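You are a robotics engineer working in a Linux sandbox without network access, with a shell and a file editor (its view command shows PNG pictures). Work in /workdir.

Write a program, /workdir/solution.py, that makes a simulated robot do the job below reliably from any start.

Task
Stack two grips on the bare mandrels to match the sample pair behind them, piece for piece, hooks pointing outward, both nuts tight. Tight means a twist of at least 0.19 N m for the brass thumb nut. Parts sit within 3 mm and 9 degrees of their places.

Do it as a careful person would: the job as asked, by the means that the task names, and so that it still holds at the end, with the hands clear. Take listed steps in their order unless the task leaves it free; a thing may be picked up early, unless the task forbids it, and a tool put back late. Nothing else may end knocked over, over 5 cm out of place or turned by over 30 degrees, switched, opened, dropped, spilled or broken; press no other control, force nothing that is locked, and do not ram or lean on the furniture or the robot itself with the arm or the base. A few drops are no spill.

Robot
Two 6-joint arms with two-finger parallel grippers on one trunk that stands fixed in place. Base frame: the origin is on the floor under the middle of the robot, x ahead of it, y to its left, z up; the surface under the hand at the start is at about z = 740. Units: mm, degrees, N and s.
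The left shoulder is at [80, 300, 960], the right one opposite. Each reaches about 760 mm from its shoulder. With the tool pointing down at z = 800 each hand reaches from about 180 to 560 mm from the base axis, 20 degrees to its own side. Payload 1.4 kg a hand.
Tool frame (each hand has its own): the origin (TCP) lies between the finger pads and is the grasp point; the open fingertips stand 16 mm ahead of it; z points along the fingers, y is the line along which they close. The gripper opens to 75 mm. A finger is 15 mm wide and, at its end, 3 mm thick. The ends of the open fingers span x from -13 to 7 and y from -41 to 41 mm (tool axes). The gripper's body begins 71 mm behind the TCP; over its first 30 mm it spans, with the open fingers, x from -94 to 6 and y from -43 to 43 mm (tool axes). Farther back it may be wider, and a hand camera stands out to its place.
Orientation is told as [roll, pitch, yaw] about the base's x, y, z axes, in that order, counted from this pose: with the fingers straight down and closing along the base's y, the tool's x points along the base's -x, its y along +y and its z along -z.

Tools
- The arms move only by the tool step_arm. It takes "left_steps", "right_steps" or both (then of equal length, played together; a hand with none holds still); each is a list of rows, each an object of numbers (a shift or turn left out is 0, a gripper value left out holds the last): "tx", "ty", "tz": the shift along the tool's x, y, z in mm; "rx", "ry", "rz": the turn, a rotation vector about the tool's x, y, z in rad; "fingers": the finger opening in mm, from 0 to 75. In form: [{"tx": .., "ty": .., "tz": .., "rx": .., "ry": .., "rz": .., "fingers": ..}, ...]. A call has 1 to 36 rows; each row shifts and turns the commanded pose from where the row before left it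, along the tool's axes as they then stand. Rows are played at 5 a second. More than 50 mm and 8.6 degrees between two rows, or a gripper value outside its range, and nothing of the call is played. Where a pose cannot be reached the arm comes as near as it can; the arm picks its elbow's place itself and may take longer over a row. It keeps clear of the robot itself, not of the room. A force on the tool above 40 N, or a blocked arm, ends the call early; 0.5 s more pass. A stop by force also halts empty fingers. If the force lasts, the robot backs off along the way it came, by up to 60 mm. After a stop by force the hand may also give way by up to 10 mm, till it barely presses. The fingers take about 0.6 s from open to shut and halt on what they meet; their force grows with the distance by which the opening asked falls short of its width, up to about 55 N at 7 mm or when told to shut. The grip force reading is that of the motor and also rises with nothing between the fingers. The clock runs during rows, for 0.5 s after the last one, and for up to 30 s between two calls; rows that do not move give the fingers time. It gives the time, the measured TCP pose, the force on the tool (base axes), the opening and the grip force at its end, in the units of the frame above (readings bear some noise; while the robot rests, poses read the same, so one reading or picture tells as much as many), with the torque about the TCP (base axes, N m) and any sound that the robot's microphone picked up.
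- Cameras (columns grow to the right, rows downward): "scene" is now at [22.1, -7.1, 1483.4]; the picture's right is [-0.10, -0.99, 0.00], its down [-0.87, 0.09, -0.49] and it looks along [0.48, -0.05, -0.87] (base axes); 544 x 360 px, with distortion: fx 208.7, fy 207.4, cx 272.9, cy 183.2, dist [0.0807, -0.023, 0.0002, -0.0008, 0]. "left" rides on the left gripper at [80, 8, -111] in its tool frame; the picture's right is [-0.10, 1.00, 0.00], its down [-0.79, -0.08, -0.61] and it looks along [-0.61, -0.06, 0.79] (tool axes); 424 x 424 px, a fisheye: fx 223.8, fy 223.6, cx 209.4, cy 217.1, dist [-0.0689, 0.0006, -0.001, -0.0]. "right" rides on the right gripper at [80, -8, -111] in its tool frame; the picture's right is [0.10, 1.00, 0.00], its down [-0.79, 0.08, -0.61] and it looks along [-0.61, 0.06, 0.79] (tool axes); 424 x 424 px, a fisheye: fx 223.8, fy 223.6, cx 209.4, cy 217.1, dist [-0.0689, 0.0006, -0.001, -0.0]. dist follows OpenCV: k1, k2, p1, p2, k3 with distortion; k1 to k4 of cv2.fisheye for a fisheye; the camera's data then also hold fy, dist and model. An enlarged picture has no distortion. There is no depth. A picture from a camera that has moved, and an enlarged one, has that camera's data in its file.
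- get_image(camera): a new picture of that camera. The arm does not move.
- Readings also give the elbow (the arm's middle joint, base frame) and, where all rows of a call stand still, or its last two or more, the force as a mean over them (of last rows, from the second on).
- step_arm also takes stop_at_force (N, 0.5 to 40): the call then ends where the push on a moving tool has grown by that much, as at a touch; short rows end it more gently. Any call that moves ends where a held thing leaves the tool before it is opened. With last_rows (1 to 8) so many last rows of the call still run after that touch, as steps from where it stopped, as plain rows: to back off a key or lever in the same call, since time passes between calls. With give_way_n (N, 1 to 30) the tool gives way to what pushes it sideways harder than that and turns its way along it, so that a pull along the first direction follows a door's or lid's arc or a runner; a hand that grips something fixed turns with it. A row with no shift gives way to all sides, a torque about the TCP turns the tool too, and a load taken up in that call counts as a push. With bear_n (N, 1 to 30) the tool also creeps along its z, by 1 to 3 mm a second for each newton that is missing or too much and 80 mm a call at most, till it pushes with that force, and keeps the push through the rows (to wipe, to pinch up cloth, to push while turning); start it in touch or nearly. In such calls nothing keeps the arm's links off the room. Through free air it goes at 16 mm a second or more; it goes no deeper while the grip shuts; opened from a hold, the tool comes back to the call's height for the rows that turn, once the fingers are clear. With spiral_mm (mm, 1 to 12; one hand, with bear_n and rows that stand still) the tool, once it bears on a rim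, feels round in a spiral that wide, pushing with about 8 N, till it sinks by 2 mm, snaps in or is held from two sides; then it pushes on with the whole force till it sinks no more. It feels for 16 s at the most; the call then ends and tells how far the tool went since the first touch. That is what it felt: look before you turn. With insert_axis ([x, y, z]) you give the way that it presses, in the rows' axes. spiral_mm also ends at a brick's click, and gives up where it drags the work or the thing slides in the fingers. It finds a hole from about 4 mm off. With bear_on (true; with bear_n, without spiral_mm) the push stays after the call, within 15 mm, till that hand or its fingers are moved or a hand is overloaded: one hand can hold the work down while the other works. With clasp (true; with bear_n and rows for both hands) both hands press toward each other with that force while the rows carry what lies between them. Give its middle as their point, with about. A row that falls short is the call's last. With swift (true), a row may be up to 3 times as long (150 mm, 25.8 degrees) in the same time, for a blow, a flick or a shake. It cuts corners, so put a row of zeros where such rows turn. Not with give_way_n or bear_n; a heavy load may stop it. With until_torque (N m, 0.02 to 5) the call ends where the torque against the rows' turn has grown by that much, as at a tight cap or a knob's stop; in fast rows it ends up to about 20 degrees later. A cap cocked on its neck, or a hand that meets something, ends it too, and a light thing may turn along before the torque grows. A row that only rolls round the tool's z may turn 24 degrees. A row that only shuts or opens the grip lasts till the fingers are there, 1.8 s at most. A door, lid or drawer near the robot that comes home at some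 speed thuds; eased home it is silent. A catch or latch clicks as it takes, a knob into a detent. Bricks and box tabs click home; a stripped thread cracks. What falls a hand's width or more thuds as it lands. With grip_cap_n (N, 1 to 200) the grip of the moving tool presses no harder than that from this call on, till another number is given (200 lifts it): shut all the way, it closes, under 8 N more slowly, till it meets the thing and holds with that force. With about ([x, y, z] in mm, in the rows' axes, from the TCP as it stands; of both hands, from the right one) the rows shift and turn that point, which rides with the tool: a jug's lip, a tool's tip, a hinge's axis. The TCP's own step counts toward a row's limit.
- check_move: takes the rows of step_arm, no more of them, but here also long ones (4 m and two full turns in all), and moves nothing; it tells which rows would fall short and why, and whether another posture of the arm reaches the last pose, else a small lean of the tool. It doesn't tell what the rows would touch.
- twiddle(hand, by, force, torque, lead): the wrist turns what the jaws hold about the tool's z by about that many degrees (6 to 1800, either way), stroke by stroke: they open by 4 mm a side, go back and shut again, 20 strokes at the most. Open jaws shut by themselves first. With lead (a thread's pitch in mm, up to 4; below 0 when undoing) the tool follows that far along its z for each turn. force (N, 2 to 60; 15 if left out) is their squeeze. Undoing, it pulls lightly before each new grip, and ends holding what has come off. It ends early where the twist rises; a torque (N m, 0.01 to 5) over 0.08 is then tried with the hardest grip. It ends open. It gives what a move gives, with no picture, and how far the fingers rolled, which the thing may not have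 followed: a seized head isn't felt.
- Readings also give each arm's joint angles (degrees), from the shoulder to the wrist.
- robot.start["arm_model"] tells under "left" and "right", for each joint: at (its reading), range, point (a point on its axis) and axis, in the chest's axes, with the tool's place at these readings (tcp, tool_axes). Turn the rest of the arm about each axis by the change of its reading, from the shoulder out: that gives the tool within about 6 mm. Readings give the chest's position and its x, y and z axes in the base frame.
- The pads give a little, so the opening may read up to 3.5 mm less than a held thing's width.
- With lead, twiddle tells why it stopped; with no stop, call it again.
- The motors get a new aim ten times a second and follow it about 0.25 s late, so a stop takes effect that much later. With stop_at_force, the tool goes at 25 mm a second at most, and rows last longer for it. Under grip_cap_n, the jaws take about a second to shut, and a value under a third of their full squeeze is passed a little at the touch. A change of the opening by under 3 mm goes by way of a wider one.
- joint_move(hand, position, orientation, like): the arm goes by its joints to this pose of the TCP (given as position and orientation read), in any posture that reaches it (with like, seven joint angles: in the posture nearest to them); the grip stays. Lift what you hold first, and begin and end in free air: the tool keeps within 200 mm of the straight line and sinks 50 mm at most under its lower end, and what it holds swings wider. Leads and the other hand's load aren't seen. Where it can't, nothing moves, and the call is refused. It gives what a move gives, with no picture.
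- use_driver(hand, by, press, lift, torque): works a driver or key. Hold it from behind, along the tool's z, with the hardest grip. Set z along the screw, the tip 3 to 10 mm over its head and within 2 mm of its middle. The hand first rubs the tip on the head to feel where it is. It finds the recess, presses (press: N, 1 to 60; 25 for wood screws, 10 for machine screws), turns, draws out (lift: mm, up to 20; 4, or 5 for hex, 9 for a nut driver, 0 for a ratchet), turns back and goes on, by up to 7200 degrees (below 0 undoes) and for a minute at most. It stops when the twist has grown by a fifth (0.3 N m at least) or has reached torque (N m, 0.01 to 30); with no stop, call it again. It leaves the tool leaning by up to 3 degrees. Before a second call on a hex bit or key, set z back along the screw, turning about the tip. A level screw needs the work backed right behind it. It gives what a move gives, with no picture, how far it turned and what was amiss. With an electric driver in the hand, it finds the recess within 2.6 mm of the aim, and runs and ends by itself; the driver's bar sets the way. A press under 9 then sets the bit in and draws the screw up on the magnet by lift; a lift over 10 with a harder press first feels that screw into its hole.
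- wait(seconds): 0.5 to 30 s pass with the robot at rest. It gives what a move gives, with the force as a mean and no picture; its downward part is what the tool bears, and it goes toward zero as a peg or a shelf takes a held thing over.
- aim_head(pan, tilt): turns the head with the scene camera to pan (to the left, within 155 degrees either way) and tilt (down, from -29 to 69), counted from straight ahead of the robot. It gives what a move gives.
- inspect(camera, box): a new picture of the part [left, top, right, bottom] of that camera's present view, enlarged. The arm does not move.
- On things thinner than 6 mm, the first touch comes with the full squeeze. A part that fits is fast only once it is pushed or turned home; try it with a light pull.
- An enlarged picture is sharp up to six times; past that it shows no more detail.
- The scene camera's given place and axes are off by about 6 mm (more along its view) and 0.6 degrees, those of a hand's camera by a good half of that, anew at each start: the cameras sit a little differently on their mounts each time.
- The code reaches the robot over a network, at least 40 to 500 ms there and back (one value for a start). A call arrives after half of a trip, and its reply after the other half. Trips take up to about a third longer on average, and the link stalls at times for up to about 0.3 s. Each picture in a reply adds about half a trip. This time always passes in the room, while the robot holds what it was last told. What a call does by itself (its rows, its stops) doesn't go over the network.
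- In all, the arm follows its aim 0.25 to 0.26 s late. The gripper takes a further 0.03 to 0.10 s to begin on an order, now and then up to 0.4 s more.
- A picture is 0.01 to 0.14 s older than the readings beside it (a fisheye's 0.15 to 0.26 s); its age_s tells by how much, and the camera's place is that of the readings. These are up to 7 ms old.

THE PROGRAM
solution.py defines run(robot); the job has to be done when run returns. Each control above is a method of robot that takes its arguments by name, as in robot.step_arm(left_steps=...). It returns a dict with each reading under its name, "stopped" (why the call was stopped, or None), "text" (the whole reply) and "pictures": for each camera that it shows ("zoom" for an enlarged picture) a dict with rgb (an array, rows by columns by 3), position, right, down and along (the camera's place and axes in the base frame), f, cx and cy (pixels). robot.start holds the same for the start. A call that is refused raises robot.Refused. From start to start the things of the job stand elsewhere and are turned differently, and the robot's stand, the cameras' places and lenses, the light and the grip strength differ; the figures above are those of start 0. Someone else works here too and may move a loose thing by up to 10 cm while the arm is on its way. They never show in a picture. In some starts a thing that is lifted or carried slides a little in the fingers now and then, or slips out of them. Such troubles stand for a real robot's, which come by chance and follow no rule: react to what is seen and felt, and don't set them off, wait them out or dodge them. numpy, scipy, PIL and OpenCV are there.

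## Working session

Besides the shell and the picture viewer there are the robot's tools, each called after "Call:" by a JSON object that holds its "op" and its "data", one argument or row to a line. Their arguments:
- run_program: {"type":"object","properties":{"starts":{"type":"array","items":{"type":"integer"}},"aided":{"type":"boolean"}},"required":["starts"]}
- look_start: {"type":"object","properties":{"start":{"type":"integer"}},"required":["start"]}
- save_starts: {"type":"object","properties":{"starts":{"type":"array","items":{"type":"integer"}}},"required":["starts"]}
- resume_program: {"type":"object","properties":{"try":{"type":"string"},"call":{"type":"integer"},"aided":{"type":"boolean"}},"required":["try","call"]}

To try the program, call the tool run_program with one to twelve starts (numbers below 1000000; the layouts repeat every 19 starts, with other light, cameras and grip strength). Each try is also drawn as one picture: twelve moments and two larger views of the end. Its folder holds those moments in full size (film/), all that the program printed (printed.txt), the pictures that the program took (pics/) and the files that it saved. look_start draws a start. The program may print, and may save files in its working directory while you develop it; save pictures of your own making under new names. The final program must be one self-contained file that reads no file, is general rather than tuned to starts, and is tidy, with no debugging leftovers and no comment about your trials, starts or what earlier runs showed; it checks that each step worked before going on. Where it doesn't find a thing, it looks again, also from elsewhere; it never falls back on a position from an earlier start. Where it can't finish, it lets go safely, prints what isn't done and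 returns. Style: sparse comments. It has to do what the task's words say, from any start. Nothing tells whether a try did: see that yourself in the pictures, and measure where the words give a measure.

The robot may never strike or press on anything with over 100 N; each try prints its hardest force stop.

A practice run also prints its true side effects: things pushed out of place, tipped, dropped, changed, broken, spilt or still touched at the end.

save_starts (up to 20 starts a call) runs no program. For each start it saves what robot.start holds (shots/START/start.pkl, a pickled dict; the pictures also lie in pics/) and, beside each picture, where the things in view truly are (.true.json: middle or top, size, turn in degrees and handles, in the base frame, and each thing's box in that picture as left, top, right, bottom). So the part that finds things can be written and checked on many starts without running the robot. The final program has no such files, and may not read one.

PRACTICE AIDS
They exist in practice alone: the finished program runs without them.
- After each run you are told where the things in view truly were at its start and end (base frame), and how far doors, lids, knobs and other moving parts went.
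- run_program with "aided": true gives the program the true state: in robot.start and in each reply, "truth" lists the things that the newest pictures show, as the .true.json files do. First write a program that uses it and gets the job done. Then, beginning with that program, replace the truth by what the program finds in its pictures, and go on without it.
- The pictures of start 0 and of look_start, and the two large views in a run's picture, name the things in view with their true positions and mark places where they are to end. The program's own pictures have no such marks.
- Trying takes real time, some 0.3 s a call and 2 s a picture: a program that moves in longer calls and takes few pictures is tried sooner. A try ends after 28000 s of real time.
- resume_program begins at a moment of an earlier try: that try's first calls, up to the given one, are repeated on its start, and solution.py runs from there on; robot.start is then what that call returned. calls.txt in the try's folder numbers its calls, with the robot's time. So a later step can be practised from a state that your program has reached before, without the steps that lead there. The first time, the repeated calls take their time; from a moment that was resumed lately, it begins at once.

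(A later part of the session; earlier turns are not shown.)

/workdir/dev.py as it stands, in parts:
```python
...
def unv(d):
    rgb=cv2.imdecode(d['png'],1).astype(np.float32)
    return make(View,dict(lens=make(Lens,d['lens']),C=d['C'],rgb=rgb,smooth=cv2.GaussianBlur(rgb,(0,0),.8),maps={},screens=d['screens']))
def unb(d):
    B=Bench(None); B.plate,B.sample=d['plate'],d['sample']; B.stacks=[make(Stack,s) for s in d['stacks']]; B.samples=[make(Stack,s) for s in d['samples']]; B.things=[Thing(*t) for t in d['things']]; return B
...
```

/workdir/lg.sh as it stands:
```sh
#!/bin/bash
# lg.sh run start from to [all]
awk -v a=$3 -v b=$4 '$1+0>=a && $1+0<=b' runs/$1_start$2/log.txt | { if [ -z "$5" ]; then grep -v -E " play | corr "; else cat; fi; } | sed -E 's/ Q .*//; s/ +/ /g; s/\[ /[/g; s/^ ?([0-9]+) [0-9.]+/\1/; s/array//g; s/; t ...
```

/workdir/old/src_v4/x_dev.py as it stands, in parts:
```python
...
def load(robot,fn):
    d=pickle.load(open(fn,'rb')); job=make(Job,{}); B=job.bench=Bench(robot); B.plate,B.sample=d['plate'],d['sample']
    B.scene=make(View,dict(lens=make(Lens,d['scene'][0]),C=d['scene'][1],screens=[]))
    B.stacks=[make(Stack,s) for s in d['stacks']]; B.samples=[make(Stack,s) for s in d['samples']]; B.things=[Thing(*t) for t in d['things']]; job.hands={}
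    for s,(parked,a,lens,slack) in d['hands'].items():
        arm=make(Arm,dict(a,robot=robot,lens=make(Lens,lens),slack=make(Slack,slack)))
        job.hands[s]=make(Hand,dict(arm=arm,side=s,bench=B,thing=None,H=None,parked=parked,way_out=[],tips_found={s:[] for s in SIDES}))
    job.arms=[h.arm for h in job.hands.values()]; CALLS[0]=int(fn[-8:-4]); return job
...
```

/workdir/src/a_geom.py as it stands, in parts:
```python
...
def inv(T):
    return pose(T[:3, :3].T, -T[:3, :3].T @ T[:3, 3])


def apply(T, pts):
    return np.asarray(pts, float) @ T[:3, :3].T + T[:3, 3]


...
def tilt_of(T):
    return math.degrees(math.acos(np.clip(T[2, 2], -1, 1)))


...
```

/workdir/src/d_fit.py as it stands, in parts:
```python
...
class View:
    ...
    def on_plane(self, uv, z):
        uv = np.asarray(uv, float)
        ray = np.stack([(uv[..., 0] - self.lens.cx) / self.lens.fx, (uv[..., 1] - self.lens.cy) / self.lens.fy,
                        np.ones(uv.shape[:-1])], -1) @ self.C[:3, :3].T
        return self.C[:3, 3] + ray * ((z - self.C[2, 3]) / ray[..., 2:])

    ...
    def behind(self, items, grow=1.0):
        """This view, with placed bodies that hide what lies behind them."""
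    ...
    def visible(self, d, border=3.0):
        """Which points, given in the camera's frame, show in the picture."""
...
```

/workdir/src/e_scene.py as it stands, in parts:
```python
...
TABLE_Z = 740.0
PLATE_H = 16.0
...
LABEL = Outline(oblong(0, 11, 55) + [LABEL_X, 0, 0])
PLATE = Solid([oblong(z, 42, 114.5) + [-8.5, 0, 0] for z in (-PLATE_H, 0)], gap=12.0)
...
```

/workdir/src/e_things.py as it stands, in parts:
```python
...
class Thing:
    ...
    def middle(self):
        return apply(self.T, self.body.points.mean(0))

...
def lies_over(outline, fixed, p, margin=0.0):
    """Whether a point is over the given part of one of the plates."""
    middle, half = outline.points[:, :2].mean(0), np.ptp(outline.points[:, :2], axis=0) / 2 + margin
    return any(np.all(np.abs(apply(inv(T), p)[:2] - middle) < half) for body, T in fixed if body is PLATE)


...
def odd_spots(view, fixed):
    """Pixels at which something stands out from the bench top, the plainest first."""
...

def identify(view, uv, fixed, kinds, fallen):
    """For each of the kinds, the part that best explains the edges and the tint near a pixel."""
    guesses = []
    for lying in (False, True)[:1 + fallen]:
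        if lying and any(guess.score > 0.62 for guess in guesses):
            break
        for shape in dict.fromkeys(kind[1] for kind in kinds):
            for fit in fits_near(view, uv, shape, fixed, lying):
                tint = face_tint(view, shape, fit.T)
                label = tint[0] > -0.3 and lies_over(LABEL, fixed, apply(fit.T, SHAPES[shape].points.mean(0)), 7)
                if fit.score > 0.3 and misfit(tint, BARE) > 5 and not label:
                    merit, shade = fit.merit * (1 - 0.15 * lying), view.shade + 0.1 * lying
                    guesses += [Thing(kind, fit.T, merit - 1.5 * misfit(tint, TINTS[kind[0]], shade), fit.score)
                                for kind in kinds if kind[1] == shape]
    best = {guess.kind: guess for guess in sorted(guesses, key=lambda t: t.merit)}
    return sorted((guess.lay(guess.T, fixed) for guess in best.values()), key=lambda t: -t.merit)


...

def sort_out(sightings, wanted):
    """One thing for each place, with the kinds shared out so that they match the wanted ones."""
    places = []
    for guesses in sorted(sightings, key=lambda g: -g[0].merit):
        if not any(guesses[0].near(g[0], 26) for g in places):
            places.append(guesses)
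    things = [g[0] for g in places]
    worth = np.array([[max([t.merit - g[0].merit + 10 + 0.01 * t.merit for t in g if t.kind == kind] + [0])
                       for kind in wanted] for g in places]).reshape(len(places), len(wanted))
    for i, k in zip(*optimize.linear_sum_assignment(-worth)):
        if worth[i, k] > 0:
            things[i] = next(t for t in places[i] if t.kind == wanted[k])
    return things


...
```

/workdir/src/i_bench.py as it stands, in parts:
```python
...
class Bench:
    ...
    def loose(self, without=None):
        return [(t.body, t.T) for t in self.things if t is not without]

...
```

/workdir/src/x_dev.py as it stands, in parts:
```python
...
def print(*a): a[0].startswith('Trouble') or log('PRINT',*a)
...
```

```bash
cd /workdir && W=170 ./lg.sh 032 50 380 505 | grep -v -E "fixture|aside|caught|sunk|piece \(|take up False" | head -50; echo ......;  W=170 ./lg.sh 032 50 620 1000 | grep -v -E "fixture|aside|caught|sunk|piece \(|take up False" | head -70
```

```text
380 see steel ferrule True 0.43 tilt 1 off [-0.6 0.1 0.7 -0. 0.5 0.9] -> [-0.6 0.1 0.9] d0121
386 held 0.58 moved [0.4 0.2 0.1 -0.1 0.2 -0.5] d0122
386 THREAD steel ferrule right
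388 held 0.74 moved [-0.1 -0.2 0.6 0.1 0.1 0.1] d0123
391 held 0.72 moved [0.2 0.5 -0.2 -0. -0. -0.1] d0126
396 let go [489.1 -58.1 799.8]
399 threaded True
399 STEP real 1041 [7, 1]
399 PICK right red ring [519.7 -276.6] 39 (0, 40, 3.0, 0) 10 way (([0., 0., 12.]), ([0. , 0. , 33.6]))
401 see red ring True 0.60 tilt 1 off [1.1 0.3 -1. -0.2 0.6 -2.2] -> [0.9 0.2 -2.2] d0130
403 see red ring True 0.51 tilt 1 off [-0.3 0.1 -0.2 -0.2 0.5 0.4] -> [-0.4 0.1 0.4] d0131
407 held 0.65 moved [0.8 -0.1 0.7 -0.7 0.5 0.1] d0132
407 THREAD red ring right
409 held 0.71 moved [-0.6 -0.1 -0.1 -0.2 -0.1 0.2] d0133
412 held 0.70 moved [0.3 0.6 -0.4 0.1 0.2 0.2] d0136
418 let go [488.2 -57.5 793.1]
421 threaded True
421 STEP real 1086 [7, 2]
422 PICK left pale short block [438.9 331.8] 45 (0, 20, 7.0, 0) 10 way (([0., 0., 12.]), ([0. , 0. , 48.7]))
424 see pale short block True 0.52 tilt 0 off [3.7 3.9 0.5 0.2 0.2 3.2] -> [3.1 3.4 3.2] d0140
427 see pale short block True 0.37 tilt 0 off [-0.2 0.4 1.1 0.4 0. 1. ] -> [-0.1 0.3 1. ] d0141
433 held 0.51 moved [0.5 -0.3 0.4 0.4 0.2 -0.3] d0142
433 PUT pale short block
435 held 0.48 moved [-1.4 0.6 -0.2 0.4 0.1 0. ] d0143
437 let go [313. 41.8 739.1]
439 put at [313. 41.8] tilt 0 True
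439 STEP real 1116 [7, 2]
440 PICK right pale short block [313. 41.8] -90 (180, 40, 7.0, 0) 10 way (([0., 0., 12.]), ([0. , 0. , 49.6]))
442 see pale short block True 0.52 tilt 0 off [-5.4 -0. -0.9 0.2 -0.3 -0. ] -> [-4.9 -0.3 -0. ] d0144
445 see pale short block True 0.46 tilt 0 off [2.5 2. 0.1 0.5 -0.2 -0.5] -> [2.5 2. -0.5] d0145
450 held 0.60 moved [-0.1 -0.5 -0.3 -0.3 -0.3 -1.4] d0146
450 THREAD pale short block right
451 SLIP injected pale short block [437. 0.4 885.2] 8 15
453 TROUBLE injected
454 let go [461.3 -24.7 919.7]
462 SURVEY 8 missing [] [('brass ring', 746, -260, 49), ('pale short block', 825, -701, 13, 'tilt 90')] TRUTH [('pale grip block', 465, -21, 770, 0)]
462 take up True 8 []
462 STEP real 1188 [7, 2]
462 PICK left pale short block [306.6 324.5] 32 (0, 10, 7.0, 0) 10 way (([0., 0., 12.]), ([0. , 0. , 49.1]))
464 see pale short block True 0.59 tilt 1 off [-0.3 4.4 -0.4 0.4 0.4 -1. ] -> [-0.2 4. -1. ] d0147
467 see pale short block True 0.39 tilt 1 off [-0.7 0.6 0.4 0.4 0.4 0.5] -> [-0.7 0.6 0.5] d0148
473 held 0.52 moved [1.8 0.2 -0.2 1. 0. 0.3] d0149
473 PUT pale short block
475 held 0.47 moved [-1.5 0. -0.2 -0. 0.2 -0.3] d0150
477 let go [312.3 42.7 739.3]
479 put at [312.3 42.7] tilt 0 True
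479 STEP real 1222 [7, 2]
480 PICK right pale short block [312.3 42.7] -90 (180, 40, 7.0, 0) 10 way (([0., 0., 12.]), ([0. , 0. , 49.6]))
482 see pale short block True 0.51 tilt 0 off [-4.3 0.5 -0.9 0.1 -0.2 0. ] -> [-4. 0.3 0. ] d0151
484 see pale short block True 0.46 tilt 0 off [1.1 0.2 0.2 0.4 -0.1 -0.1] -> [1.1 0.2 -0.1] d0152
......
621 see black ring True 0.67 tilt 1 off [-1.5 -0.3 -0.3 -0.2 0.9 -1.1] -> [-1.4 -0.3 -1.1] d0213
623 see black ring True 0.62 tilt 1 off [0.1 -0.5 0.2 -0.2 0.6 -0. ] -> [0.1 -0.4 -0. ] d0214
632 held 0.70 moved [0.7 0.3 0.7 0. 0.6 0.4] d0215
632 THREAD black ring right
634 held 0.72 moved [-0.3 -0.2 -0.3 -0.1 -0.1 0.2] d0216
637 held 0.72 moved [0.1 0.3 -0.2 -0.1 0.2 0.1] d0219
644 let go [488.4 -57.2 809.4]
647 threaded True
647 STEP real 1848 [7, 4]
647 DRAG right brass ring [736. -265.2 760.4] [666. -265.2 760.4]
649 see brass ring True 0.73 tilt 0 off [-2.9 -4.6 2.4 0.4 -0. 2. ] -> [-2.6 -3.2 2. ] d0223
654 STEP real 1869 [7, 4]
654 PICK right brass ring [679.2 -262.7] 93 (270, 44, 3.0, 0) 10 way (([0., 0., 12.]), ([0., 0., 34.]))
656 see brass ring True 0.67 tilt 1 off [3. -11.8 0.8 0.6 0.2 1. ] -> [3.1 -11.8 1. ] d0224
659 see brass ring True 0.60 tilt 0 off [-0.4 -1.3 0.3 0.1 0.3 0.1] -> [-0.3 -1.3 0.1] d0225
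665 held 0.68 moved [0. 1.3 -0.1 -0.2 0.1 0.2] d0226
665 PUT brass ring
668 held 0.73 moved [-0.4 0.6 0.4 -0. 0.1 -0.2] d0227
670 let go [351.4 41.3 739.8]
672 put at [351.4 41.3] tilt 0 True
672 STEP real 1894 [7, 4]
673 PICK left brass ring [351.4 41.3] 150 (180, 30, 3.0, 0) 10 way (([0., 0., 12.]), ([0. , 0. , 32.9]))
675 see brass ring True 0.59 tilt 1 off [-2.5 2.1 -1.2 -0.2 -0.5 0.1] -> [-2.3 1.9 0.1] d0228
677 see brass ring True 0.52 tilt 1 off [0.8 0.3 -0.1 -0.4 -0.5 0.1] -> [0.9 0.3 0.1] d0229
682 held 0.66 moved [-1.6 0.8 0.8 -0.2 -0.2 -0.3] d0230
682 THREAD brass ring left
684 held 0.70 moved [1. -1. -0.9 -0.1 0.3 -0. ] d0231
687 held 0.70 moved [-0.1 0.2 -0.3 -0.1 -0.1 0.1] d0234
695 let go [488.3 60. 875.6]
698 threaded True
698 STEP real 1936 [8, 4]
699 PICK right brass nut [590.1 -310.5] 1 (0, 35, 3.5, 0) 10 way (([0., 0., 12.]), ([0. , 0. , 36.7]))
701 see brass nut True 0.59 tilt 0 off [-4. -0.9 2.5 -0.2 0. 0. ] -> [-3.9 -0.8 0. ] d0238
703 see brass nut True 0.54 tilt 0 off [-2. -0.2 2.5 -0.3 0.1 0. ] -> [-1.8 -0.1 0. ] d0239
708 held 0.78 moved [3.7 0. 0.3 -0.4 -0.5 -0. ] d0240
708 THREAD brass nut left
710 held 0.76 moved [-2.9 1.2 -5.1 0.1 0.6 -0. ] d0241
713 held 0.78 moved [2.4 -1.7 5. -0.2 -0.7 -0. ] d0244
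722 let go [486.8 60.4 889.8]
725 threaded True
725 STEP real 1988 [9, 4]
726 SCREW left left (30, 35, -95)
734 stroke False gap 5.64
739 stroke False gap 5.28
744 stroke False gap 4.92
749 stroke False gap 4.56
754 stroke False gap 4.20
761 stroke False gap 3.83
766 stroke False gap 3.47
774 stroke False gap 3.11
782 stroke False gap 2.75
786 stroke False gap 2.39
791 stroke False gap 2.03
795 stroke False gap 1.67
800 stroke False gap 1.31
805 stroke False gap 0.95
810 stroke False gap 0.58
815 stroke False gap 0.22
820 stroke False gap 0.00
823 !! None stopped in row 13 (left hand): the torque grew by the amount asked
825 stroke True gap 0.00
839 TWIST 0.58
852 TWIST 0.58
854 STEP real 2249 [9, 4]
856 DRAG right pale short block [409. -765.6 784.8] [409. -695.6 784.8]
858 see pale short block True 0.27 tilt 91 off [-2.2 0.8 19.3 0.9 13.2 0.1] -> [-2.2 0.8 0.1] d0249
862 STEP real 2301 [9, 4]
862 DRAG right pale short block [428.4 -690.3 785.9] [393.4 -629.6 785.9]
864 see pale short block False 0.08 tilt 89 off [-13. 3.2 19.9 -2.3 -7.4 0.8] -> [0. 0. 0.] d0250
864 TROUBLE the pale short block is not where it was
```

```bash
cd /workdir && cat dev.py | head -50; cat src/d_fit.py | head -230; ls runs/032_start50/k05[2-6]*find* | tr '\n' ' '
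```

```text
import glob, json, sys, pickle
for f in sorted(glob.glob('/workdir/src/[a-w]_*.py')): exec(compile(open(f).read(),f,'exec'))
exec(open('/workdir/src/x_base.py').read())
from mont import mont
np.set_printoptions(precision=2,suppress=True,linewidth=200)
def loadpic(fn):
    p=json.load(open(fn.replace('.png','.json'))); p['rgb']=cv2.imread(fn)[:,:,::-1].copy(); return p
def bgr(a): return np.ascontiguousarray(a[:,:,::-1])
def rectify(pic,C,O,ex,ey,w,h,res):
    u,v=np.meshgrid((np.arange(int(w/res))+.5)*res-w/2,(np.arange(int(h/res))+.5)*res-h/2)
    X=np.asarray(O,float)+u[...,None]*np.asarray(ex,float)+v[...,None]*np.asarray(ey,float)
    uv=Lens(pic).project(apply(inv(C),X)).astype(np.float32)
    return bgr(cv2.remap(pic['rgb'],uv[...,0],uv[...,1],cv2.INTER_CUBIC))
def grid(im,res,step):
    h,w=im.shape[:2]; o=im.copy()
    for k in range(-40,41):
        x=int(round(w/2+k*step/res)); y=int(round(h/2+k*step/res))
        cv2.line(o,(x,0),(x,h),(255,255,0) if k else (0,0,255),1); cv2.line(o,(0,y),(w,y),(255,255,0) if k else (0,0,255),1)
    return cv2.addWeighted(im,.75,o,.25,0)
def draw(view,items,scale=1,gamma=1):
    im=bgr((255*(view.rgb/255)**gamma).astype(np.uint8)); im=cv2.resize(im,None,fx=scale,fy=scale,interpolation=cv2.INTER_CUBIC)
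    for it in items:
        col=it[2] if len(it)>2 else (0,255,0)
        for u in view.outline(it[0],it[1])[1]:
            x,y=np.round((u+.5)*scale-.5).astype(int); im[y:y+1+(scale>1),x:x+1+(scale>1)]=col
    return im
def shape_of(name):
    return 'nut' if 'nut' in name else 'pommel' if 'pommel' in name else 'ferrule' if 'ferrule' in name else 'long block' if 'dark grip' in name else 'short block' if 'pale grip' in name else 'ring'
def true_pose(t,hook=12.5):
    T=pose(rot('z',t['yaw']),t['centre'])
    return T@pose(None,[-hook if 'pommel' in t['name'] else 0,0,-t['size'][2]/2])
def fit_params(build,par,sig,obs,psig,iters=6,widths=(3,2,1.5,1.2,1,1),verbose=True):
    """build(par,k)->body ; obs = list of [views,T]; joint fit of shape parameters and poses"""
    names=list(par); x0=np.array([par[n] for n in names],float); x=x0.copy(); sg=np.array([sig.get(n,1.) for n in names]); anchors=[o[1] for o in obs]
    for it in range(iters):
        H=np.diag(1/sg**2); g=-(x-x0)/sg**2; wd=widths[min(it,len(widths)-1)]; sc=[]
        for k,o in enumerate(obs):
            b=build(dict(zip(names,x)),k); f=refine(o[0],b,o[1],psig,widths=(wd,wd),anchor=anchors[k]); o[1]=T=f.T; sc.append(f.score)
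            bs=[build(dict(zip(names,x+0.05*e)),k) for e in np.eye(len(x))]
            Js=[];Jp=[];G=[];Ws=[]
            for v in o[0]:
                P,uv,n,W=v.outline(b,T); gap,st=v.edge_offsets(uv,n,wd)
                Jp.append(np.stack([((v.pixels(apply(moved(T,.01*e),P))-uv)*n).sum(1)/.01 for e in np.eye(6)],1))
                cols=[]
                for b2 in bs:
                    P2,u2,n2,_=v.outline(b2,T); d,i=spatial.cKDTree(P2).query(P)
                    cols.append(np.where((d<.6)&(abs((n2[i]*n).sum(1))>.995),((u2[i]-uv)*n).sum(1)/.05,0).clip(-40,40))
                Js.append(np.stack(cols,1)); G.append(gap); Ws.append(W*st**2/(1+(gap/wd)**2)**2)
            Js,Jp,G,Ws=map(np.concatenate,(Js,Jp,G,Ws)); pr=np.diag(1/np.array(psig,float)**2)
            A=Jp.T@(Jp*Ws[:,None])+pr; B=Jp.T@(Js*Ws[:,None]); gp=Jp.T@(Ws*G)-pr@offset(anchors[k],T)


# ----------------------------------------------------- fitting shapes to edges

EDGE = 0.045    # slope of relative brightness per pixel that counts as half an edge


def cone(d):
    """Axis and half angle of a cone from the origin round the points."""
    axis = unit(d.mean(0))
    return axis, math.acos(np.clip((unit(d) @ axis).min(), -1, 1))


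class View:
    """A picture and the pose of its camera in the frame in which things are fitted."""

    def __init__(self, pic, C=None):
        self.lens = Lens(pic)
        self.C = camera_pose(pic) if C is None else C
        self.rgb = pic["rgb"].astype(np.float32)
        self.smooth = cv2.GaussianBlur(self.rgb, (0, 0), 0.8)
        self.maps, self.screens, self.shade = {}, [], 0.0

    def shrunk(self, factor):
        """The same view with fewer pixels."""
        view, lens = copy.copy(self), copy.copy(self.lens)
        view.rgb = cv2.resize(self.rgb, None, fx=factor, fy=factor, interpolation=cv2.INTER_AREA)
        view.smooth, view.maps, view.lens = cv2.GaussianBlur(view.rgb, (0, 0), 0.8), {}, lens
        lens.fx, lens.fy = lens.fx * factor, lens.fy * factor
        lens.cx, lens.cy = (lens.cx + 0.5) * factor - 0.5, (lens.cy + 0.5) * factor - 0.5
        lens.h, lens.w = view.rgb.shape[:2]
        return view

    def pixels(self, P):
        return self.lens.project(apply(inv(self.C), P))

    def on_plane(self, uv, z):
        uv = np.asarray(uv, float)
        ray = np.stack([(uv[..., 0] - self.lens.cx) / self.lens.fx, (uv[..., 1] - self.lens.cy) / self.lens.fy,
                        np.ones(uv.shape[:-1])], -1) @ self.C[:3, :3].T
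        return self.C[:3, 3] + ray * ((z - self.C[2, 3]) / ray[..., 2:])

    def scale(self, p):
        """Pixels per mm at a point."""
        return self.lens.fx / max(apply(inv(self.C), p)[2], 1.0)

    def sample(self, uv, image=None):
        m = np.asarray(uv, np.float32).reshape(len(uv), -1, 2)
        out = cv2.remap(self.smooth if image is None else image, m[..., 0], m[..., 1], cv2.INTER_LINEAR,
                        borderMode=cv2.BORDER_REPLICATE)
        return out.reshape(*np.shape(uv)[:-1], -1)

    def behind(self, items, grow=1.0):
        """This view, with placed bodies that hide what lies behind them."""
        view = copy.copy(self)
        view.screens = list(self.screens)
        for body, T in items:
            X = inv(self.C) @ T
            for piece, planes in zip(body.pieces, body.hulls):
                normals = planes[:, :3] @ X[:3, :3].T
                view.screens.append((np.c_[normals, planes[:, 3] - normals @ X[:3, 3] - grow], *cone(apply(X, piece))))
        return view

    def visible(self, d, border=3.0):
        """Which points, given in the camera's frame, show in the picture."""
        keep = self.lens.holds(self.lens.project(d), border) & (d[:, 2] > 5)
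        rays = unit(d)
        for planes, axis, spread in self.screens:
            ask = keep & (rays @ axis > math.cos(spread + 0.03))
            if ask.any():
                keep[ask] = ~hidden_by(planes, d[ask], np.zeros(3))
        return keep

    def colours(self, P):
        """The colours at those of the points that show."""
        P = P[self.visible(apply(inv(self.C), P))]
        return self.sample(self.pixels(P)) if len(P) else np.zeros((0, 3))

    def outline(self, body, T, border=3.0):
        """The body's edge points, their pixels, normals in the picture and weights."""
        P, D, W = body.edges(apply(inv(T), self.C[:3, 3]))
        X = inv(self.C) @ T
        d = apply(X, P)
        uv = self.lens.project(d)
        tangent = self.lens.project(apply(X, P + 0.1 * D)) - uv
        length = np.linalg.norm(tangent, axis=1)
        W = W * np.minimum(1.0, length * np.linalg.norm(d, axis=1) / (0.1 * self.lens.fx))
        keep = self.visible(d, border)
        return P[keep], uv[keep], unit(tangent[keep][:, ::-1] * [1, -1]), W[keep]

    def edge_maps(self, step):
        """Edge strength for twelve directions, on a grid of `step` pixels."""
        if step not in self.maps:
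            img = cv2.GaussianBlur(self.rgb, (0, 0), max(0.7, 0.5 * step))
            level = cv2.blur(img.mean(2), (2 * step + 3,) * 2) + 25.0
            gx, gy = (cv2.Sobel(img, cv2.CV_32F, *o, scale=0.125 * step ** 0.6) for o in ((1, 0), (0, 1)))
            xx, xy, yy = (((a * b).mean(2) / level ** 2)[::step, ::step] for a, b in ((gx, gx), (gx, gy), (gy, gy)))
            maps = []
            for a in np.arange(12) * np.pi / 12:
                c, s = math.cos(a), math.sin(a)
                across = np.maximum(c * c * xx + 2 * c * s * xy + s * s * yy, 0)
                r = np.sqrt(across) * (across / (xx + yy + 1e-9)) ** 3
                maps.append(cv2.GaussianBlur((r / (r + EDGE)).astype(np.float32), (0, 0), 0.7))
            self.maps[step] = np.array(maps)
        return self.maps[step]

    def slide(self, body, T, reach, step):
        """Edge support of the outline for every shift of it by up to `reach` pixels."""
        maps = self.edge_maps(step)
        _, uv, normal, W = self.outline(body, T, -reach)
        n = int(reach / step) + 1
        total = np.zeros((2 * n + 1, 2 * n + 1), np.float32)
        bins = np.round(np.arctan2(normal[:, 1], normal[:, 0]) / (np.pi / 12)).astype(int) % 12
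        for (u, v), k, w in zip(np.round(uv / step).astype(int), bins, W.astype(np.float32)):
            patch = maps[k, max(v - n, 0):max(v + n + 1, 0), max(u - n, 0):max(u + n + 1, 0)]
            top, left = max(n - v, 0), max(n - u, 0)
            total[top:top + patch.shape[0], left:left + patch.shape[1]] += w * patch
        return total / (W.sum() + 1e-6), n

    def edge_offsets(self, uv, normal, width):
        """Offset along each normal of the likeliest edge, and that edge's strength."""
        n = int(2.5 * width) + 3
        s = np.arange(-n, n + 1.0)
        side = normal[:, ::-1] * [1, -1]
        grid = uv[:, None, None] + s[:, None, None] * normal[:, None, None] \
            + np.array([-2.0, 0.0, 2.0])[:, None] * side[:, None, None]
        colour = self.sample(grid).mean(2)
        slope = np.sqrt(((colour[:, 2:] - colour[:, :-2]) ** 2).mean(2)) / 2
        level = ndimage.uniform_filter1d(colour.mean(2), 7, axis=1)[:, 2:-2] + 25.0
        mid = slope[:, 1:-1]
        strength = mid / level / (mid / level + EDGE)
        peak = (mid >= slope[:, :-2]) & (mid > slope[:, 2:])
        merit = peak * strength ** 1.5 * np.exp(-0.5 * (s[2:-2] / width) ** 2)
        i, k = np.arange(len(uv)), merit.argmax(1)
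        a, b, c = slope[i, k], slope[i, k + 1], slope[i, k + 2]
        fine = np.clip(0.5 * (a - c) / np.minimum(a - 2 * b + c, -1e-6), -0.5, 0.5)
        return s[2:-2][k] + fine, strength[i, k] * peak[i, k]


def moved(T, x):
    """T after a shift x[:3] (mm) and a turn x[3:] (degrees) in its own axes."""
    return T @ pose(expm(np.radians(x[3:])), x[:3])


def offset(A, B):
    D = inv(A) @ B
    return np.r_[D[:3, 3], np.degrees(logm(D[:3, :3]))]


class Fit:
    """A pose, the mean edge support of its outline, that outline's visible length and its information."""

    def __init__(self, T, score=0.0, length=0.0, info=np.zeros((6, 6))):
        self.T, self.score, self.length, self.info = T, score, length, info
        self.merit = length * (score - 0.25)


def refine(views, body, T, sigma, widths=(5, 3, 2, 1.3, 1), anchor=None):
    """Pull a body's pose onto the pictures' edges; `sigma`, in base axes, says how far it may stray from `anchor`."""
    anchor = T if anchor is None else anchor
    axes = np.kron(np.eye(2), anchor[:3, :3])
    prior = axes.T @ np.diag(1.0 / np.asarray(sigma, float) ** 2) @ axes
    for width in widths:
        rows = []
        for view in views:
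            P, uv, normal, W = view.outline(body, T)
            if len(P) < 4:
                continue
            gap, strength = view.edge_offsets(uv, normal, width)
            J = np.stack([((view.pixels(apply(moved(T, 0.01 * e), P)) - uv) * normal).sum(1) / 0.01
                          for e in np.eye(6)], 1)
            rows.append((J, gap, strength, W))
        if not rows:
            return Fit(T)
        J, gap, strength, W = (np.concatenate(a) for a in zip(*rows))
        x, away = np.zeros(6), offset(anchor, T)
        for tolerance in (width, 0.7 * width, 0.5 * width + 0.1):
            miss = gap - J @ x
            w = W * strength ** 2 / (1 + (miss / tolerance) ** 2) ** 2 / (0.5 + 0.5 * width) ** 2
            info = J.T @ (J * w[:, None])
            x = np.linalg.solve(info + prior, J.T @ (w * gap) - prior @ away)
        T = moved(T, x)
    support = W * strength * np.exp(-0.5 * ((gap - J @ x) / 0.9) ** 2)
    return Fit(T, support.sum() / W.sum(), W.sum(), info)


def search(view, body, poses, reach, step, keep=3, on_level=False):
    """The best few of the given poses, each shifted across the picture by up to `reach` pixels."""
    found = []
    for T in poses:
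        total, n = view.slide(body, T, reach, step)
        peaks = np.argwhere(total >= cv2.dilate(total, np.ones((5, 5), np.uint8)))
        for v, u in peaks[np.argsort(-total[tuple(peaks.T)])[:2]]:
            found.append((total[v, u], T, step * np.array([u - n, v - n], float)))
    found.sort(key=lambda f: -f[0])
    out = []
    for _, T, shift in found[:keep]:
        p = apply(T, body.points.mean(0))
        ray = unit(p - view.C[:3, 3])
        axes = np.eye(3)[:2] if on_level else np.linalg.svd(ray[None])[2][1:]
        J = (view.pixels(p + axes) - view.pixels(p)).T
        out.append(shifted(T, np.linalg.solve(J, shift) @ axes))
    return out


def locate(view, body, T, sigma, reach, turns=()):
    """The best fit within `reach` mm of T, tried from T and from T turned in the given ways."""
    poses = [T] + [moved(T, np.r_[0, 0, 0, turn]) for turn in turns]
    starts = [T] + search(view, body, poses, reach * view.scale(T[:3, 3]), 2, 3)
    return max((refine([view], body, X, sigma, anchor=T) for X in starts), key=lambda f: f.merit)
runs/032_start50/k0527_find163.pkl runs/032_start50/k0527_find164.pkl runs/032_start50/k0527_find165.pkl runs/032_start50/k0527_find166.pkl runs/032_start50/k0527_find167.pkl runs/032_start50/k0527_find168.pkl runs/032_start50/k0529_find169.pkl runs/032_start50/k0531_find170.pkl runs/032_start50/k0533_find171.pkl runs/032_start50/k0535_find172.pkl runs/032_start50/k0537_find173.pkl runs/032_start50/k0539_find174.pkl runs/032_start50/k0541_find175.pkl runs/032_start50/k0543_find176.pkl runs/032_start50/k0545_find177.pkl runs/032_start50/k0548_find178.pkl runs/032_start50/k0550_find179.pkl runs/032_start50/k0552_find180.pkl runs/032_start50/k0554_find181.pkl runs/032_start50/k0556_find182.pkl runs/032_start50/k0558_find183.pkl runs/032_start50/k0560_find184.pkl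 runs/032_start50/k0562_find185.pkl runs/032_start50/k0564_find186.pkl 
```

```bash
cd /workdir && python3 mont.py v/m.png 4 0.6 runs/032_start50/d01{64,65,66,67,68,69,70,71,72,73,74,75}.jpg && sed -n 50,80p dev.py
```

```text
            A=Jp.T@(Jp*Ws[:,None])+pr; B=Jp.T@(Js*Ws[:,None]); gp=Jp.T@(Ws*G)-pr@offset(anchors[k],T)
            H+=Js.T@(Js*Ws[:,None])-B.T@np.linalg.solve(A,B); g+=Js.T@(Ws*G)-B.T@np.linalg.solve(A,gp)
        x=x+np.linalg.solve(H,g)
    if verbose: print(' '.join('%s=%.2f(%.2f)'%a for a in zip(names,x,np.sqrt(np.diag(np.linalg.inv(H))))),'score %.3f'%np.mean(sc))
    return dict(zip(names,x))
def make(cls,d): o=cls.__new__(cls); o.__dict__.update(d); return o
def unv(d):
    rgb=cv2.imdecode(d['png'],1).astype(np.float32)
    return make(View,dict(lens=make(Lens,d['lens']),C=d['C'],rgb=rgb,smooth=cv2.GaussianBlur(rgb,(0,0),.8),maps={},screens=d['screens']))
def unb(d):
    B=Bench(None); B.plate,B.sample=d['plate'],d['sample']; B.stacks=[make(Stack,s) for s in d['stacks']]; B.samples=[make(Stack,s) for s in d['samples']]; B.things=[Thing(*t) for t in d['things']]; return B
def crop(view,p,r=45,size=200,items=()):
    uv=view.pixels(np.array(p,float)); k=r*view.scale(np.array(p,float)); s=size/2/k
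    M=np.array([[s,0,size/2-s*uv[0]],[0,s,size/2-s*uv[1]]]); im=cv2.warpAffine(bgr((255*(view.rgb/255)**.75).astype(np.uint8)),M,(size,size),flags=cv2.INTER_CUBIC)
    for it in items:
        for u in view.outline(it[0],it[1])[1]:
            cv2.circle(im,tuple(np.round(M@[*u,1]).astype(int).tolist()),0,it[2] if len(it)>2 else (0,255,0),1)
    return im
def label(im,t): cv2.putText(im,t,(2,11),0,.38,(0,0,0),2); cv2.putText(im,t,(2,11),0,.38,(0,255,255),1); return im
```

View /workdir/v/m.png

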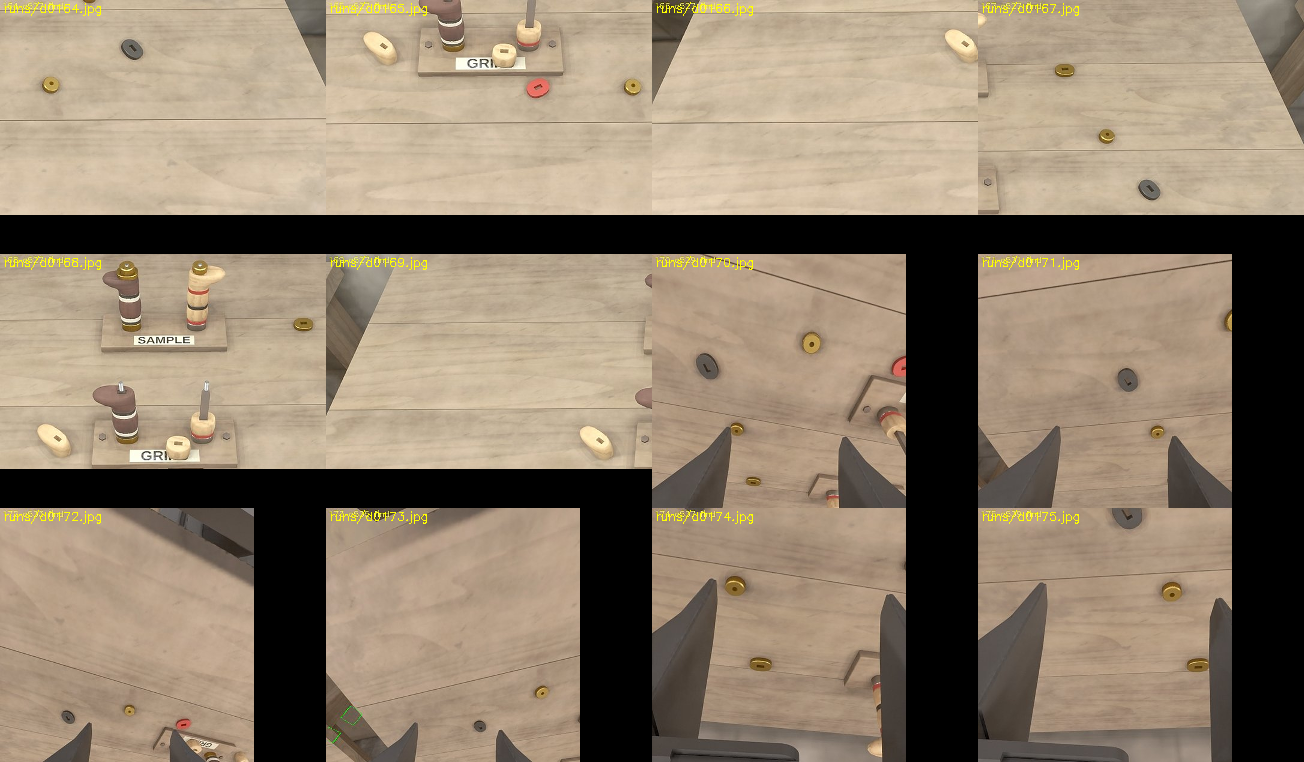

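```bash
cd /workdir && cat > k51.py <<'E'
from dev import *
import re,time
src=open('src/e_things.py').read().replace("and not label","")
exec(src[src.index('def identify'):src.index('def sort_out')])
fs=sorted(glob.glob('runs/03[12]_start*/k*_find*.pkl'))
print(len(fs))
n=0
for f in fs[int(sys.argv[1])::2]:
    d=pickle.load(open(f,'rb')); v=unv(d['view']); B=unb(d['bench']); v.shade=0.22 if v.C[2,3]<1300 else 0.
    p=apply(B.plate,[-35,0,0])
    if not v.visible(apply(inv(v.C),[p]),20)[0]: continue
    if '032_start50' in f and int(f.split('/k')[1][:4])>570: continue
    fixed=B.fixed()+B.loose(); view=v.behind(fixed)
    for uv in odd_spots(view,[(b,T) for b,T in fixed if b is not PLATE])[:45]:
        q=view.on_plane(uv,TABLE_Z+PLATE_H+8)
        if not lies_over(LABEL,B.fixed(),q,12): continue
        g=identify(view,uv,fixed,[('pale','short block'),('white','ring'),('pale','pommel'),('steel','ferrule'),('brass','nut')],True)
        g=[t for t in g if t.merit>8][:2]
        if g: print(f[5:],[(t.name,*t.middle.astype(int).tolist(),'m%.0f s%.2f t%.0f'%(t.merit,t.score,tilt_of(t.T))) for t in g],flush=True)
    n+=1
    if n>14: break
E
export OMP_NUM_THREADS=1; (timeout 500 python3 k51.py 0 > v/o0.txt &  timeout 500 python3 k51.py 1 > v/o1.txt; wait); cat v/o0.txt v/o1.txt | cut -c1-190 | head -70
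```

```text
177
032_start50/k0029_find10.pkl [('steel ferrule', 680, -1, 769, 'm26 s0.61 t38'), ('white ring', 686, -1, 766, 'm23 s0.54 t29')]
032_start50/k0029_find10.pkl [('white ring', 683, 36, 765, 'm29 s0.60 t23'), ('steel ferrule', 678, 37, 748, 'm27 s0.51 t0')]
032_start50/k0029_find10.pkl [('white ring', 687, -14, 765, 'm24 s0.54 t28'), ('steel ferrule', 682, -14, 768, 'm23 s0.57 t37')]
032_start50/k0031_find12.pkl [('white ring', 443, -21, 767, 'm20 s0.47 t28'), ('steel ferrule', 439, -24, 771, 'm15 s0.44 t24')]
032_start50/k0031_find12.pkl [('white ring', 442, 12, 765, 'm22 s0.50 t28'), ('steel ferrule', 446, 16, 755, 'm15 s0.50 t27')]
032_start50/k0031_find12.pkl [('white ring', 446, 6, 760, 'm22 s0.48 t0'), ('steel ferrule', 443, 12, 754, 'm12 s0.49 t26')]
032_start50/k0031_find12.pkl [('white ring', 442, 8, 766, 'm24 s0.52 t29'), ('steel ferrule', 438, 3, 771, 'm15 s0.45 t24')]
032_start50/k0031_find12.pkl [('white ring', 437, 21, 773, 'm9 s0.37 t91')]
032_start50/k0031_find12.pkl [('white ring', 682, -16, 760, 'm12 s0.37 t0'), ('pale pommel', 686, -60, 770, 'm8 s0.43 t174')]
032_start50/k0031_find12.pkl [('white ring', 682, -16, 760, 'm16 s0.41 t0')]
032_start50/k0527_find164.pkl [('pale short block', 458, -21, 770, 'm48 s0.70 t0'), ('pale pommel', 456, -15, 773, 'm24 s0.49 t0')]
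032_start50/k0527_find164.pkl [('white ring', 443, 17, 767, 'm21 s0.49 t22'), ('steel ferrule', 437, 18, 770, 'm17 s0.47 t23')]
032_start50/k0527_find164.pkl [('pale short block', 458, -21, 770, 'm47 s0.70 t0'), ('pale pommel', 454, -26, 773, 'm23 s0.47 t0')]
032_start50/k0543_find176.pkl [('pale short block', 457, -20, 770, 'm43 s0.70 t0'), ('pale pommel', 453, -16, 773, 'm24 s0.53 t0')]
032_start50/k0543_find176.pkl [('pale short block', 457, -20, 770, 'm42 s0.70 t0'), ('pale pommel', 450, -16, 773, 'm24 s0.52 t0')]
032_start50/k0543_find176.pkl [('white ring', 443, 14, 760, 'm17 s0.49 t0'), ('pale pommel', 444, 27, 781, 'm8 s0.40 t87')]
032_start50/k0543_find176.pkl [('pale pommel', 450, -16, 773, 'm24 s0.52 t0'), ('white ring', 440, 21, 770, 'm15 s0.48 t87')]
032_start50/k0543_find176.pkl [('pale pommel', 452, -17, 770, 'm31 s0.62 t177'), ('pale short block', 446, -21, 770, 'm10 s0.40 t92')]
032_start50/k0548_find178.pkl [('white ring', 444, 26, 765, 'm15 s0.45 t26'), ('steel ferrule', 443, 42, 770, 'm11 s0.47 t85')]
032_start50/k0548_find178.pkl [('pale pommel', 455, -11, 770, 'm25 s0.54 t177'), ('white ring', 445, 23, 766, 'm18 s0.48 t27')]
032_start50/k0548_find178.pkl [('pale pommel', 464, -23, 754, 'm26 s0.69 t179'), ('white ring', 442, 23, 767, 'm15 s0.44 t26')]
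032_start50/k0548_find178.pkl [('pale short block', 457, -20, 770, 'm42 s0.66 t0'), ('pale pommel', 456, -13, 773, 'm18 s0.44 t0')]
032_start50/k0548_find178.pkl [('steel ferrule', 683, -17, 768, 'm27 s0.63 t38'), ('white ring', 690, -9, 760, 'm16 s0.44 t0')]
032_start50/k0548_find178.pkl [('white ring', 687, 42, 760, 'm17 s0.45 t0'), ('steel ferrule', 684, 43, 769, 'm9 s0.39 t92')]
032_start50/k0548_find178.pkl [('pale short block', 457, -20, 770, 'm42 s0.66 t0'), ('pale pommel', 456, -13, 773, 'm18 s0.44 t0')]
032_start50/k0548_find178.pkl [('white ring', 442, 25, 767, 'm14 s0.44 t28'), ('steel ferrule', 443, 42, 770, 'm11 s0.47 t85')]
032_start50/k0548_find178.pkl [('white ring', 445, 23, 767, 'm18 s0.48 t27'), ('steel ferrule', 443, 42, 770, 'm13 s0.48 t84')]
032_start50/k0556_find182.pkl [('pale short block', 455, -17, 770, 'm40 s0.64 t0'), ('pale pommel', 452, -9, 773, 'm30 s0.61 t0')]
032_start50/k0556_find182.pkl [('white ring', 445, 27, 760, 'm12 s0.44 t0'), ('steel ferrule', 438, 34, 764, 'm9 s0.43 t0')]
032_start50/k0556_find182.pkl [('pale pommel', 454, -7, 770, 'm20 s0.58 t177')]
032_start50/k0556_find182.pkl [('pale short block', 455, -18, 770, 'm41 s0.64 t0'), ('pale pommel', 452, -9, 773, 'm30 s0.61 t0')]
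032_start52/k0027_find7.pkl [('white ring', 442, 73, 765, 'm26 s0.55 t27'), ('steel ferrule', 441, 67, 770, 'm18 s0.50 t30')]
032_start52/k0027_find7.pkl [('white ring', 441, 37, 765, 'm22 s0.51 t27'), ('steel ferrule', 436, 37, 768, 'm21 s0.52 t97')]
032_start52/k0027_find7.pkl [('white ring', 443, 73, 765, 'm24 s0.54 t31'), ('steel ferrule', 438, 78, 764, 'm17 s0.43 t0')]
032_start52/k0027_find7.pkl [('white ring', 447, 38, 760, 'm24 s0.54 t0'), ('steel ferrule', 436, 37, 768, 'm21 s0.51 t97')]
032_start52/k0032_find13.pkl [('white ring', 438, 85, 766, 'm12 s0.42 t30')]
032_start52/k0032_find13.pkl [('white ring', 441, 46, 765, 'm19 s0.48 t26'), ('steel ferrule', 438, 50, 770, 'm11 s0.47 t85')]
032_start52/k0032_find13.pkl [('white ring', 446, 43, 760, 'm20 s0.49 t0'), ('steel ferrule', 438, 50, 768, 'm12 s0.46 t31')]
032_start52/k0032_find13.pkl [('white ring', 446, 70, 760, 'm19 s0.49 t0'), ('pale pommel', 438, 75, 773, 'm15 s0.41 t0')]
032_start52/k0032_find13.pkl [('white ring', 440, 75, 766, 'm16 s0.45 t27'), ('pale pommel', 438, 75, 773, 'm15 s0.41 t0')]
032_start52/k0032_find13.pkl [('white ring', 681, 95, 760, 'm17 s0.45 t0'), ('pale pommel', 707, 119, 780, 'm15 s0.49 t88')]
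032_start52/k0032_find13.pkl [('white ring', 681, 95, 760, 'm16 s0.44 t0'), ('pale pommel', 651, 81, 761, 'm10 s0.45 t41')]
032_start52/k0032_find13.pkl [('white ring', 683, 44, 760, 'm14 s0.42 t0')]
032_start52/k0032_find13.pkl [('steel ferrule', 677, 27, 767, 'm22 s0.62 t39'), ('white ring', 683, 44, 760, 'm15 s0.42 t0')]
032_start52/k0148_find53.pkl [('steel ferrule', 457, 1, 764, 'm31 s0.58 t0'), ('white ring', 436, 19, 770, 'm12 s0.48 t86')]
032_start52/k0148_find53.pkl [('white ring', 439, 73, 767, 'm22 s0.51 t24'), ('steel ferrule', 434, 72, 769, 'm16 s0.48 t21')]
032_start52/k0148_find53.pkl [('white ring', 439, 73, 767, 'm22 s0.51 t24'), ('steel ferrule', 438, 65, 764, 'm17 s0.46 t0')]
032_start52/k0148_find53.pkl [('white ring', 441, 37, 765, 'm20 s0.51 t27'), ('steel ferrule', 436, 37, 768, 'm19 s0.52 t97')]
032_start52/k0152_find65.pkl [('steel ferrule', 457, 0, 764, 'm22 s0.50 t0'), ('white ring', 462, 4, 760, 'm21 s0.51 t0')]
032_start52/k0152_find65.pkl [('steel ferrule', 457, 0, 764, 'm22 s0.50 t0'), ('white ring', 462, 4, 760, 'm20 s0.50 t0')]
032_start52/k0152_find65.pkl [('white ring', 441, 62, 769, 'm12 s0.46 t92'), ('brass nut', 475, 100, 766, 'm10 s0.52 t31')]
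032_start52/k0152_find65.pkl [('white ring', 442, 33, 760, 'm16 s0.46 t0'), ('steel ferrule', 437, 28, 764, 'm11 s0.46 t0')]
032_start52/k0152_find65.pkl [('white ring', 436, 61, 767, 'm16 s0.47 t25'), ('steel ferrule', 441, 69, 754, 'm11 s0.53 t26')]
032_start52/k0163_find73.pkl [('white ring', 440, 78, 760, 'm13 s0.43 t0'), ('pale pommel', 450, 113, 770, 'm12 s0.41 t178')]
032_start52/k0163_find73.pkl [('steel ferrule', 456, 1, 764, 'm24 s0.55 t0'), ('white ring', 463, -4, 760, 'm13 s0.54 t0')]
032_start52/k0163_find73.pkl [('white ring', 440, 78, 760, 'm13 s0.43 t0'), ('steel ferrule', 436, 74, 764, 'm12 s0.46 t0')]
032_start52/k0163_find73.pkl [('steel ferrule', 447, 14, 764, 'm13 s0.45 t0'), ('white ring', 443, 42, 760, 'm10 s0.39 t0')]
032_start52/k0840_find234.pkl [('white ring', 441, 37, 765, 'm22 s0.52 t27'), ('steel ferrule', 436, 37, 768, 'm21 s0.52 t96')]
032_start52/k0840_find234.pkl [('white ring', 441, 73, 765, 'm24 s0.55 t27'), ('steel ferrule', 443, 71, 754, 'm18 s0.55 t23')]
032_start52/k0840_find234.pkl [('white ring', 441, 74, 767, 'm21 s0.52 t26'), ('steel ferrule', 438, 78, 764, 'm15 s0.42 t0')]
032_start52/k0840_find234.pkl [('white ring', 443, 73, 765, 'm23 s0.54 t31'), ('steel ferrule', 435, 73, 770, 'm16 s0.50 t27')]
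032_start53/k0861_find215.pkl [('steel ferrule', 687, -39, 768, 'm21 s0.56 t36'), ('white ring', 690, -45, 767, 'm19 s0.56 t30')]
032_start53/k0861_find215.pkl [('steel ferrule', 692, -74, 769, 'm25 s0.52 t28'), ('white ring', 688, -55, 767, 'm22 s0.56 t25')]
032_start53/k0861_find215.pkl [('white ring', 689, 0, 765, 'm27 s0.57 t22'), ('steel ferrule', 684, 0, 748, 'm26 s0.51 t0')]
032_start53/k0861_find215.pkl [('steel ferrule', 684, 0, 748, 'm26 s0.51 t0'), ('white ring', 688, 1, 767, 'm23 s0.54 t21')]
032_start53/k0863_find219.pkl [('white ring', 449, -56, 765, 'm22 s0.48 t23'), ('steel ferrule', 446, -45, 770, 'm21 s0.52 t30')]
032_start53/k0863_find219.pkl [('white ring', 454, -56, 760, 'm22 s0.48 t0'), ('steel ferrule', 449, -61, 755, 'm14 s0.47 t26')]
032_start53/k0863_find219.pkl [('white ring', 449, -28, 765, 'm23 s0.48 t24'), ('steel ferrule', 446, -30, 770, 'm22 s0.50 t24')]
032_start53/k0863_find219.pkl [('white ring', 449, -28, 766, 'm23 s0.48 t28'), ('steel ferrule', 446, -30, 770, 'm21 s0.49 t24')]
```

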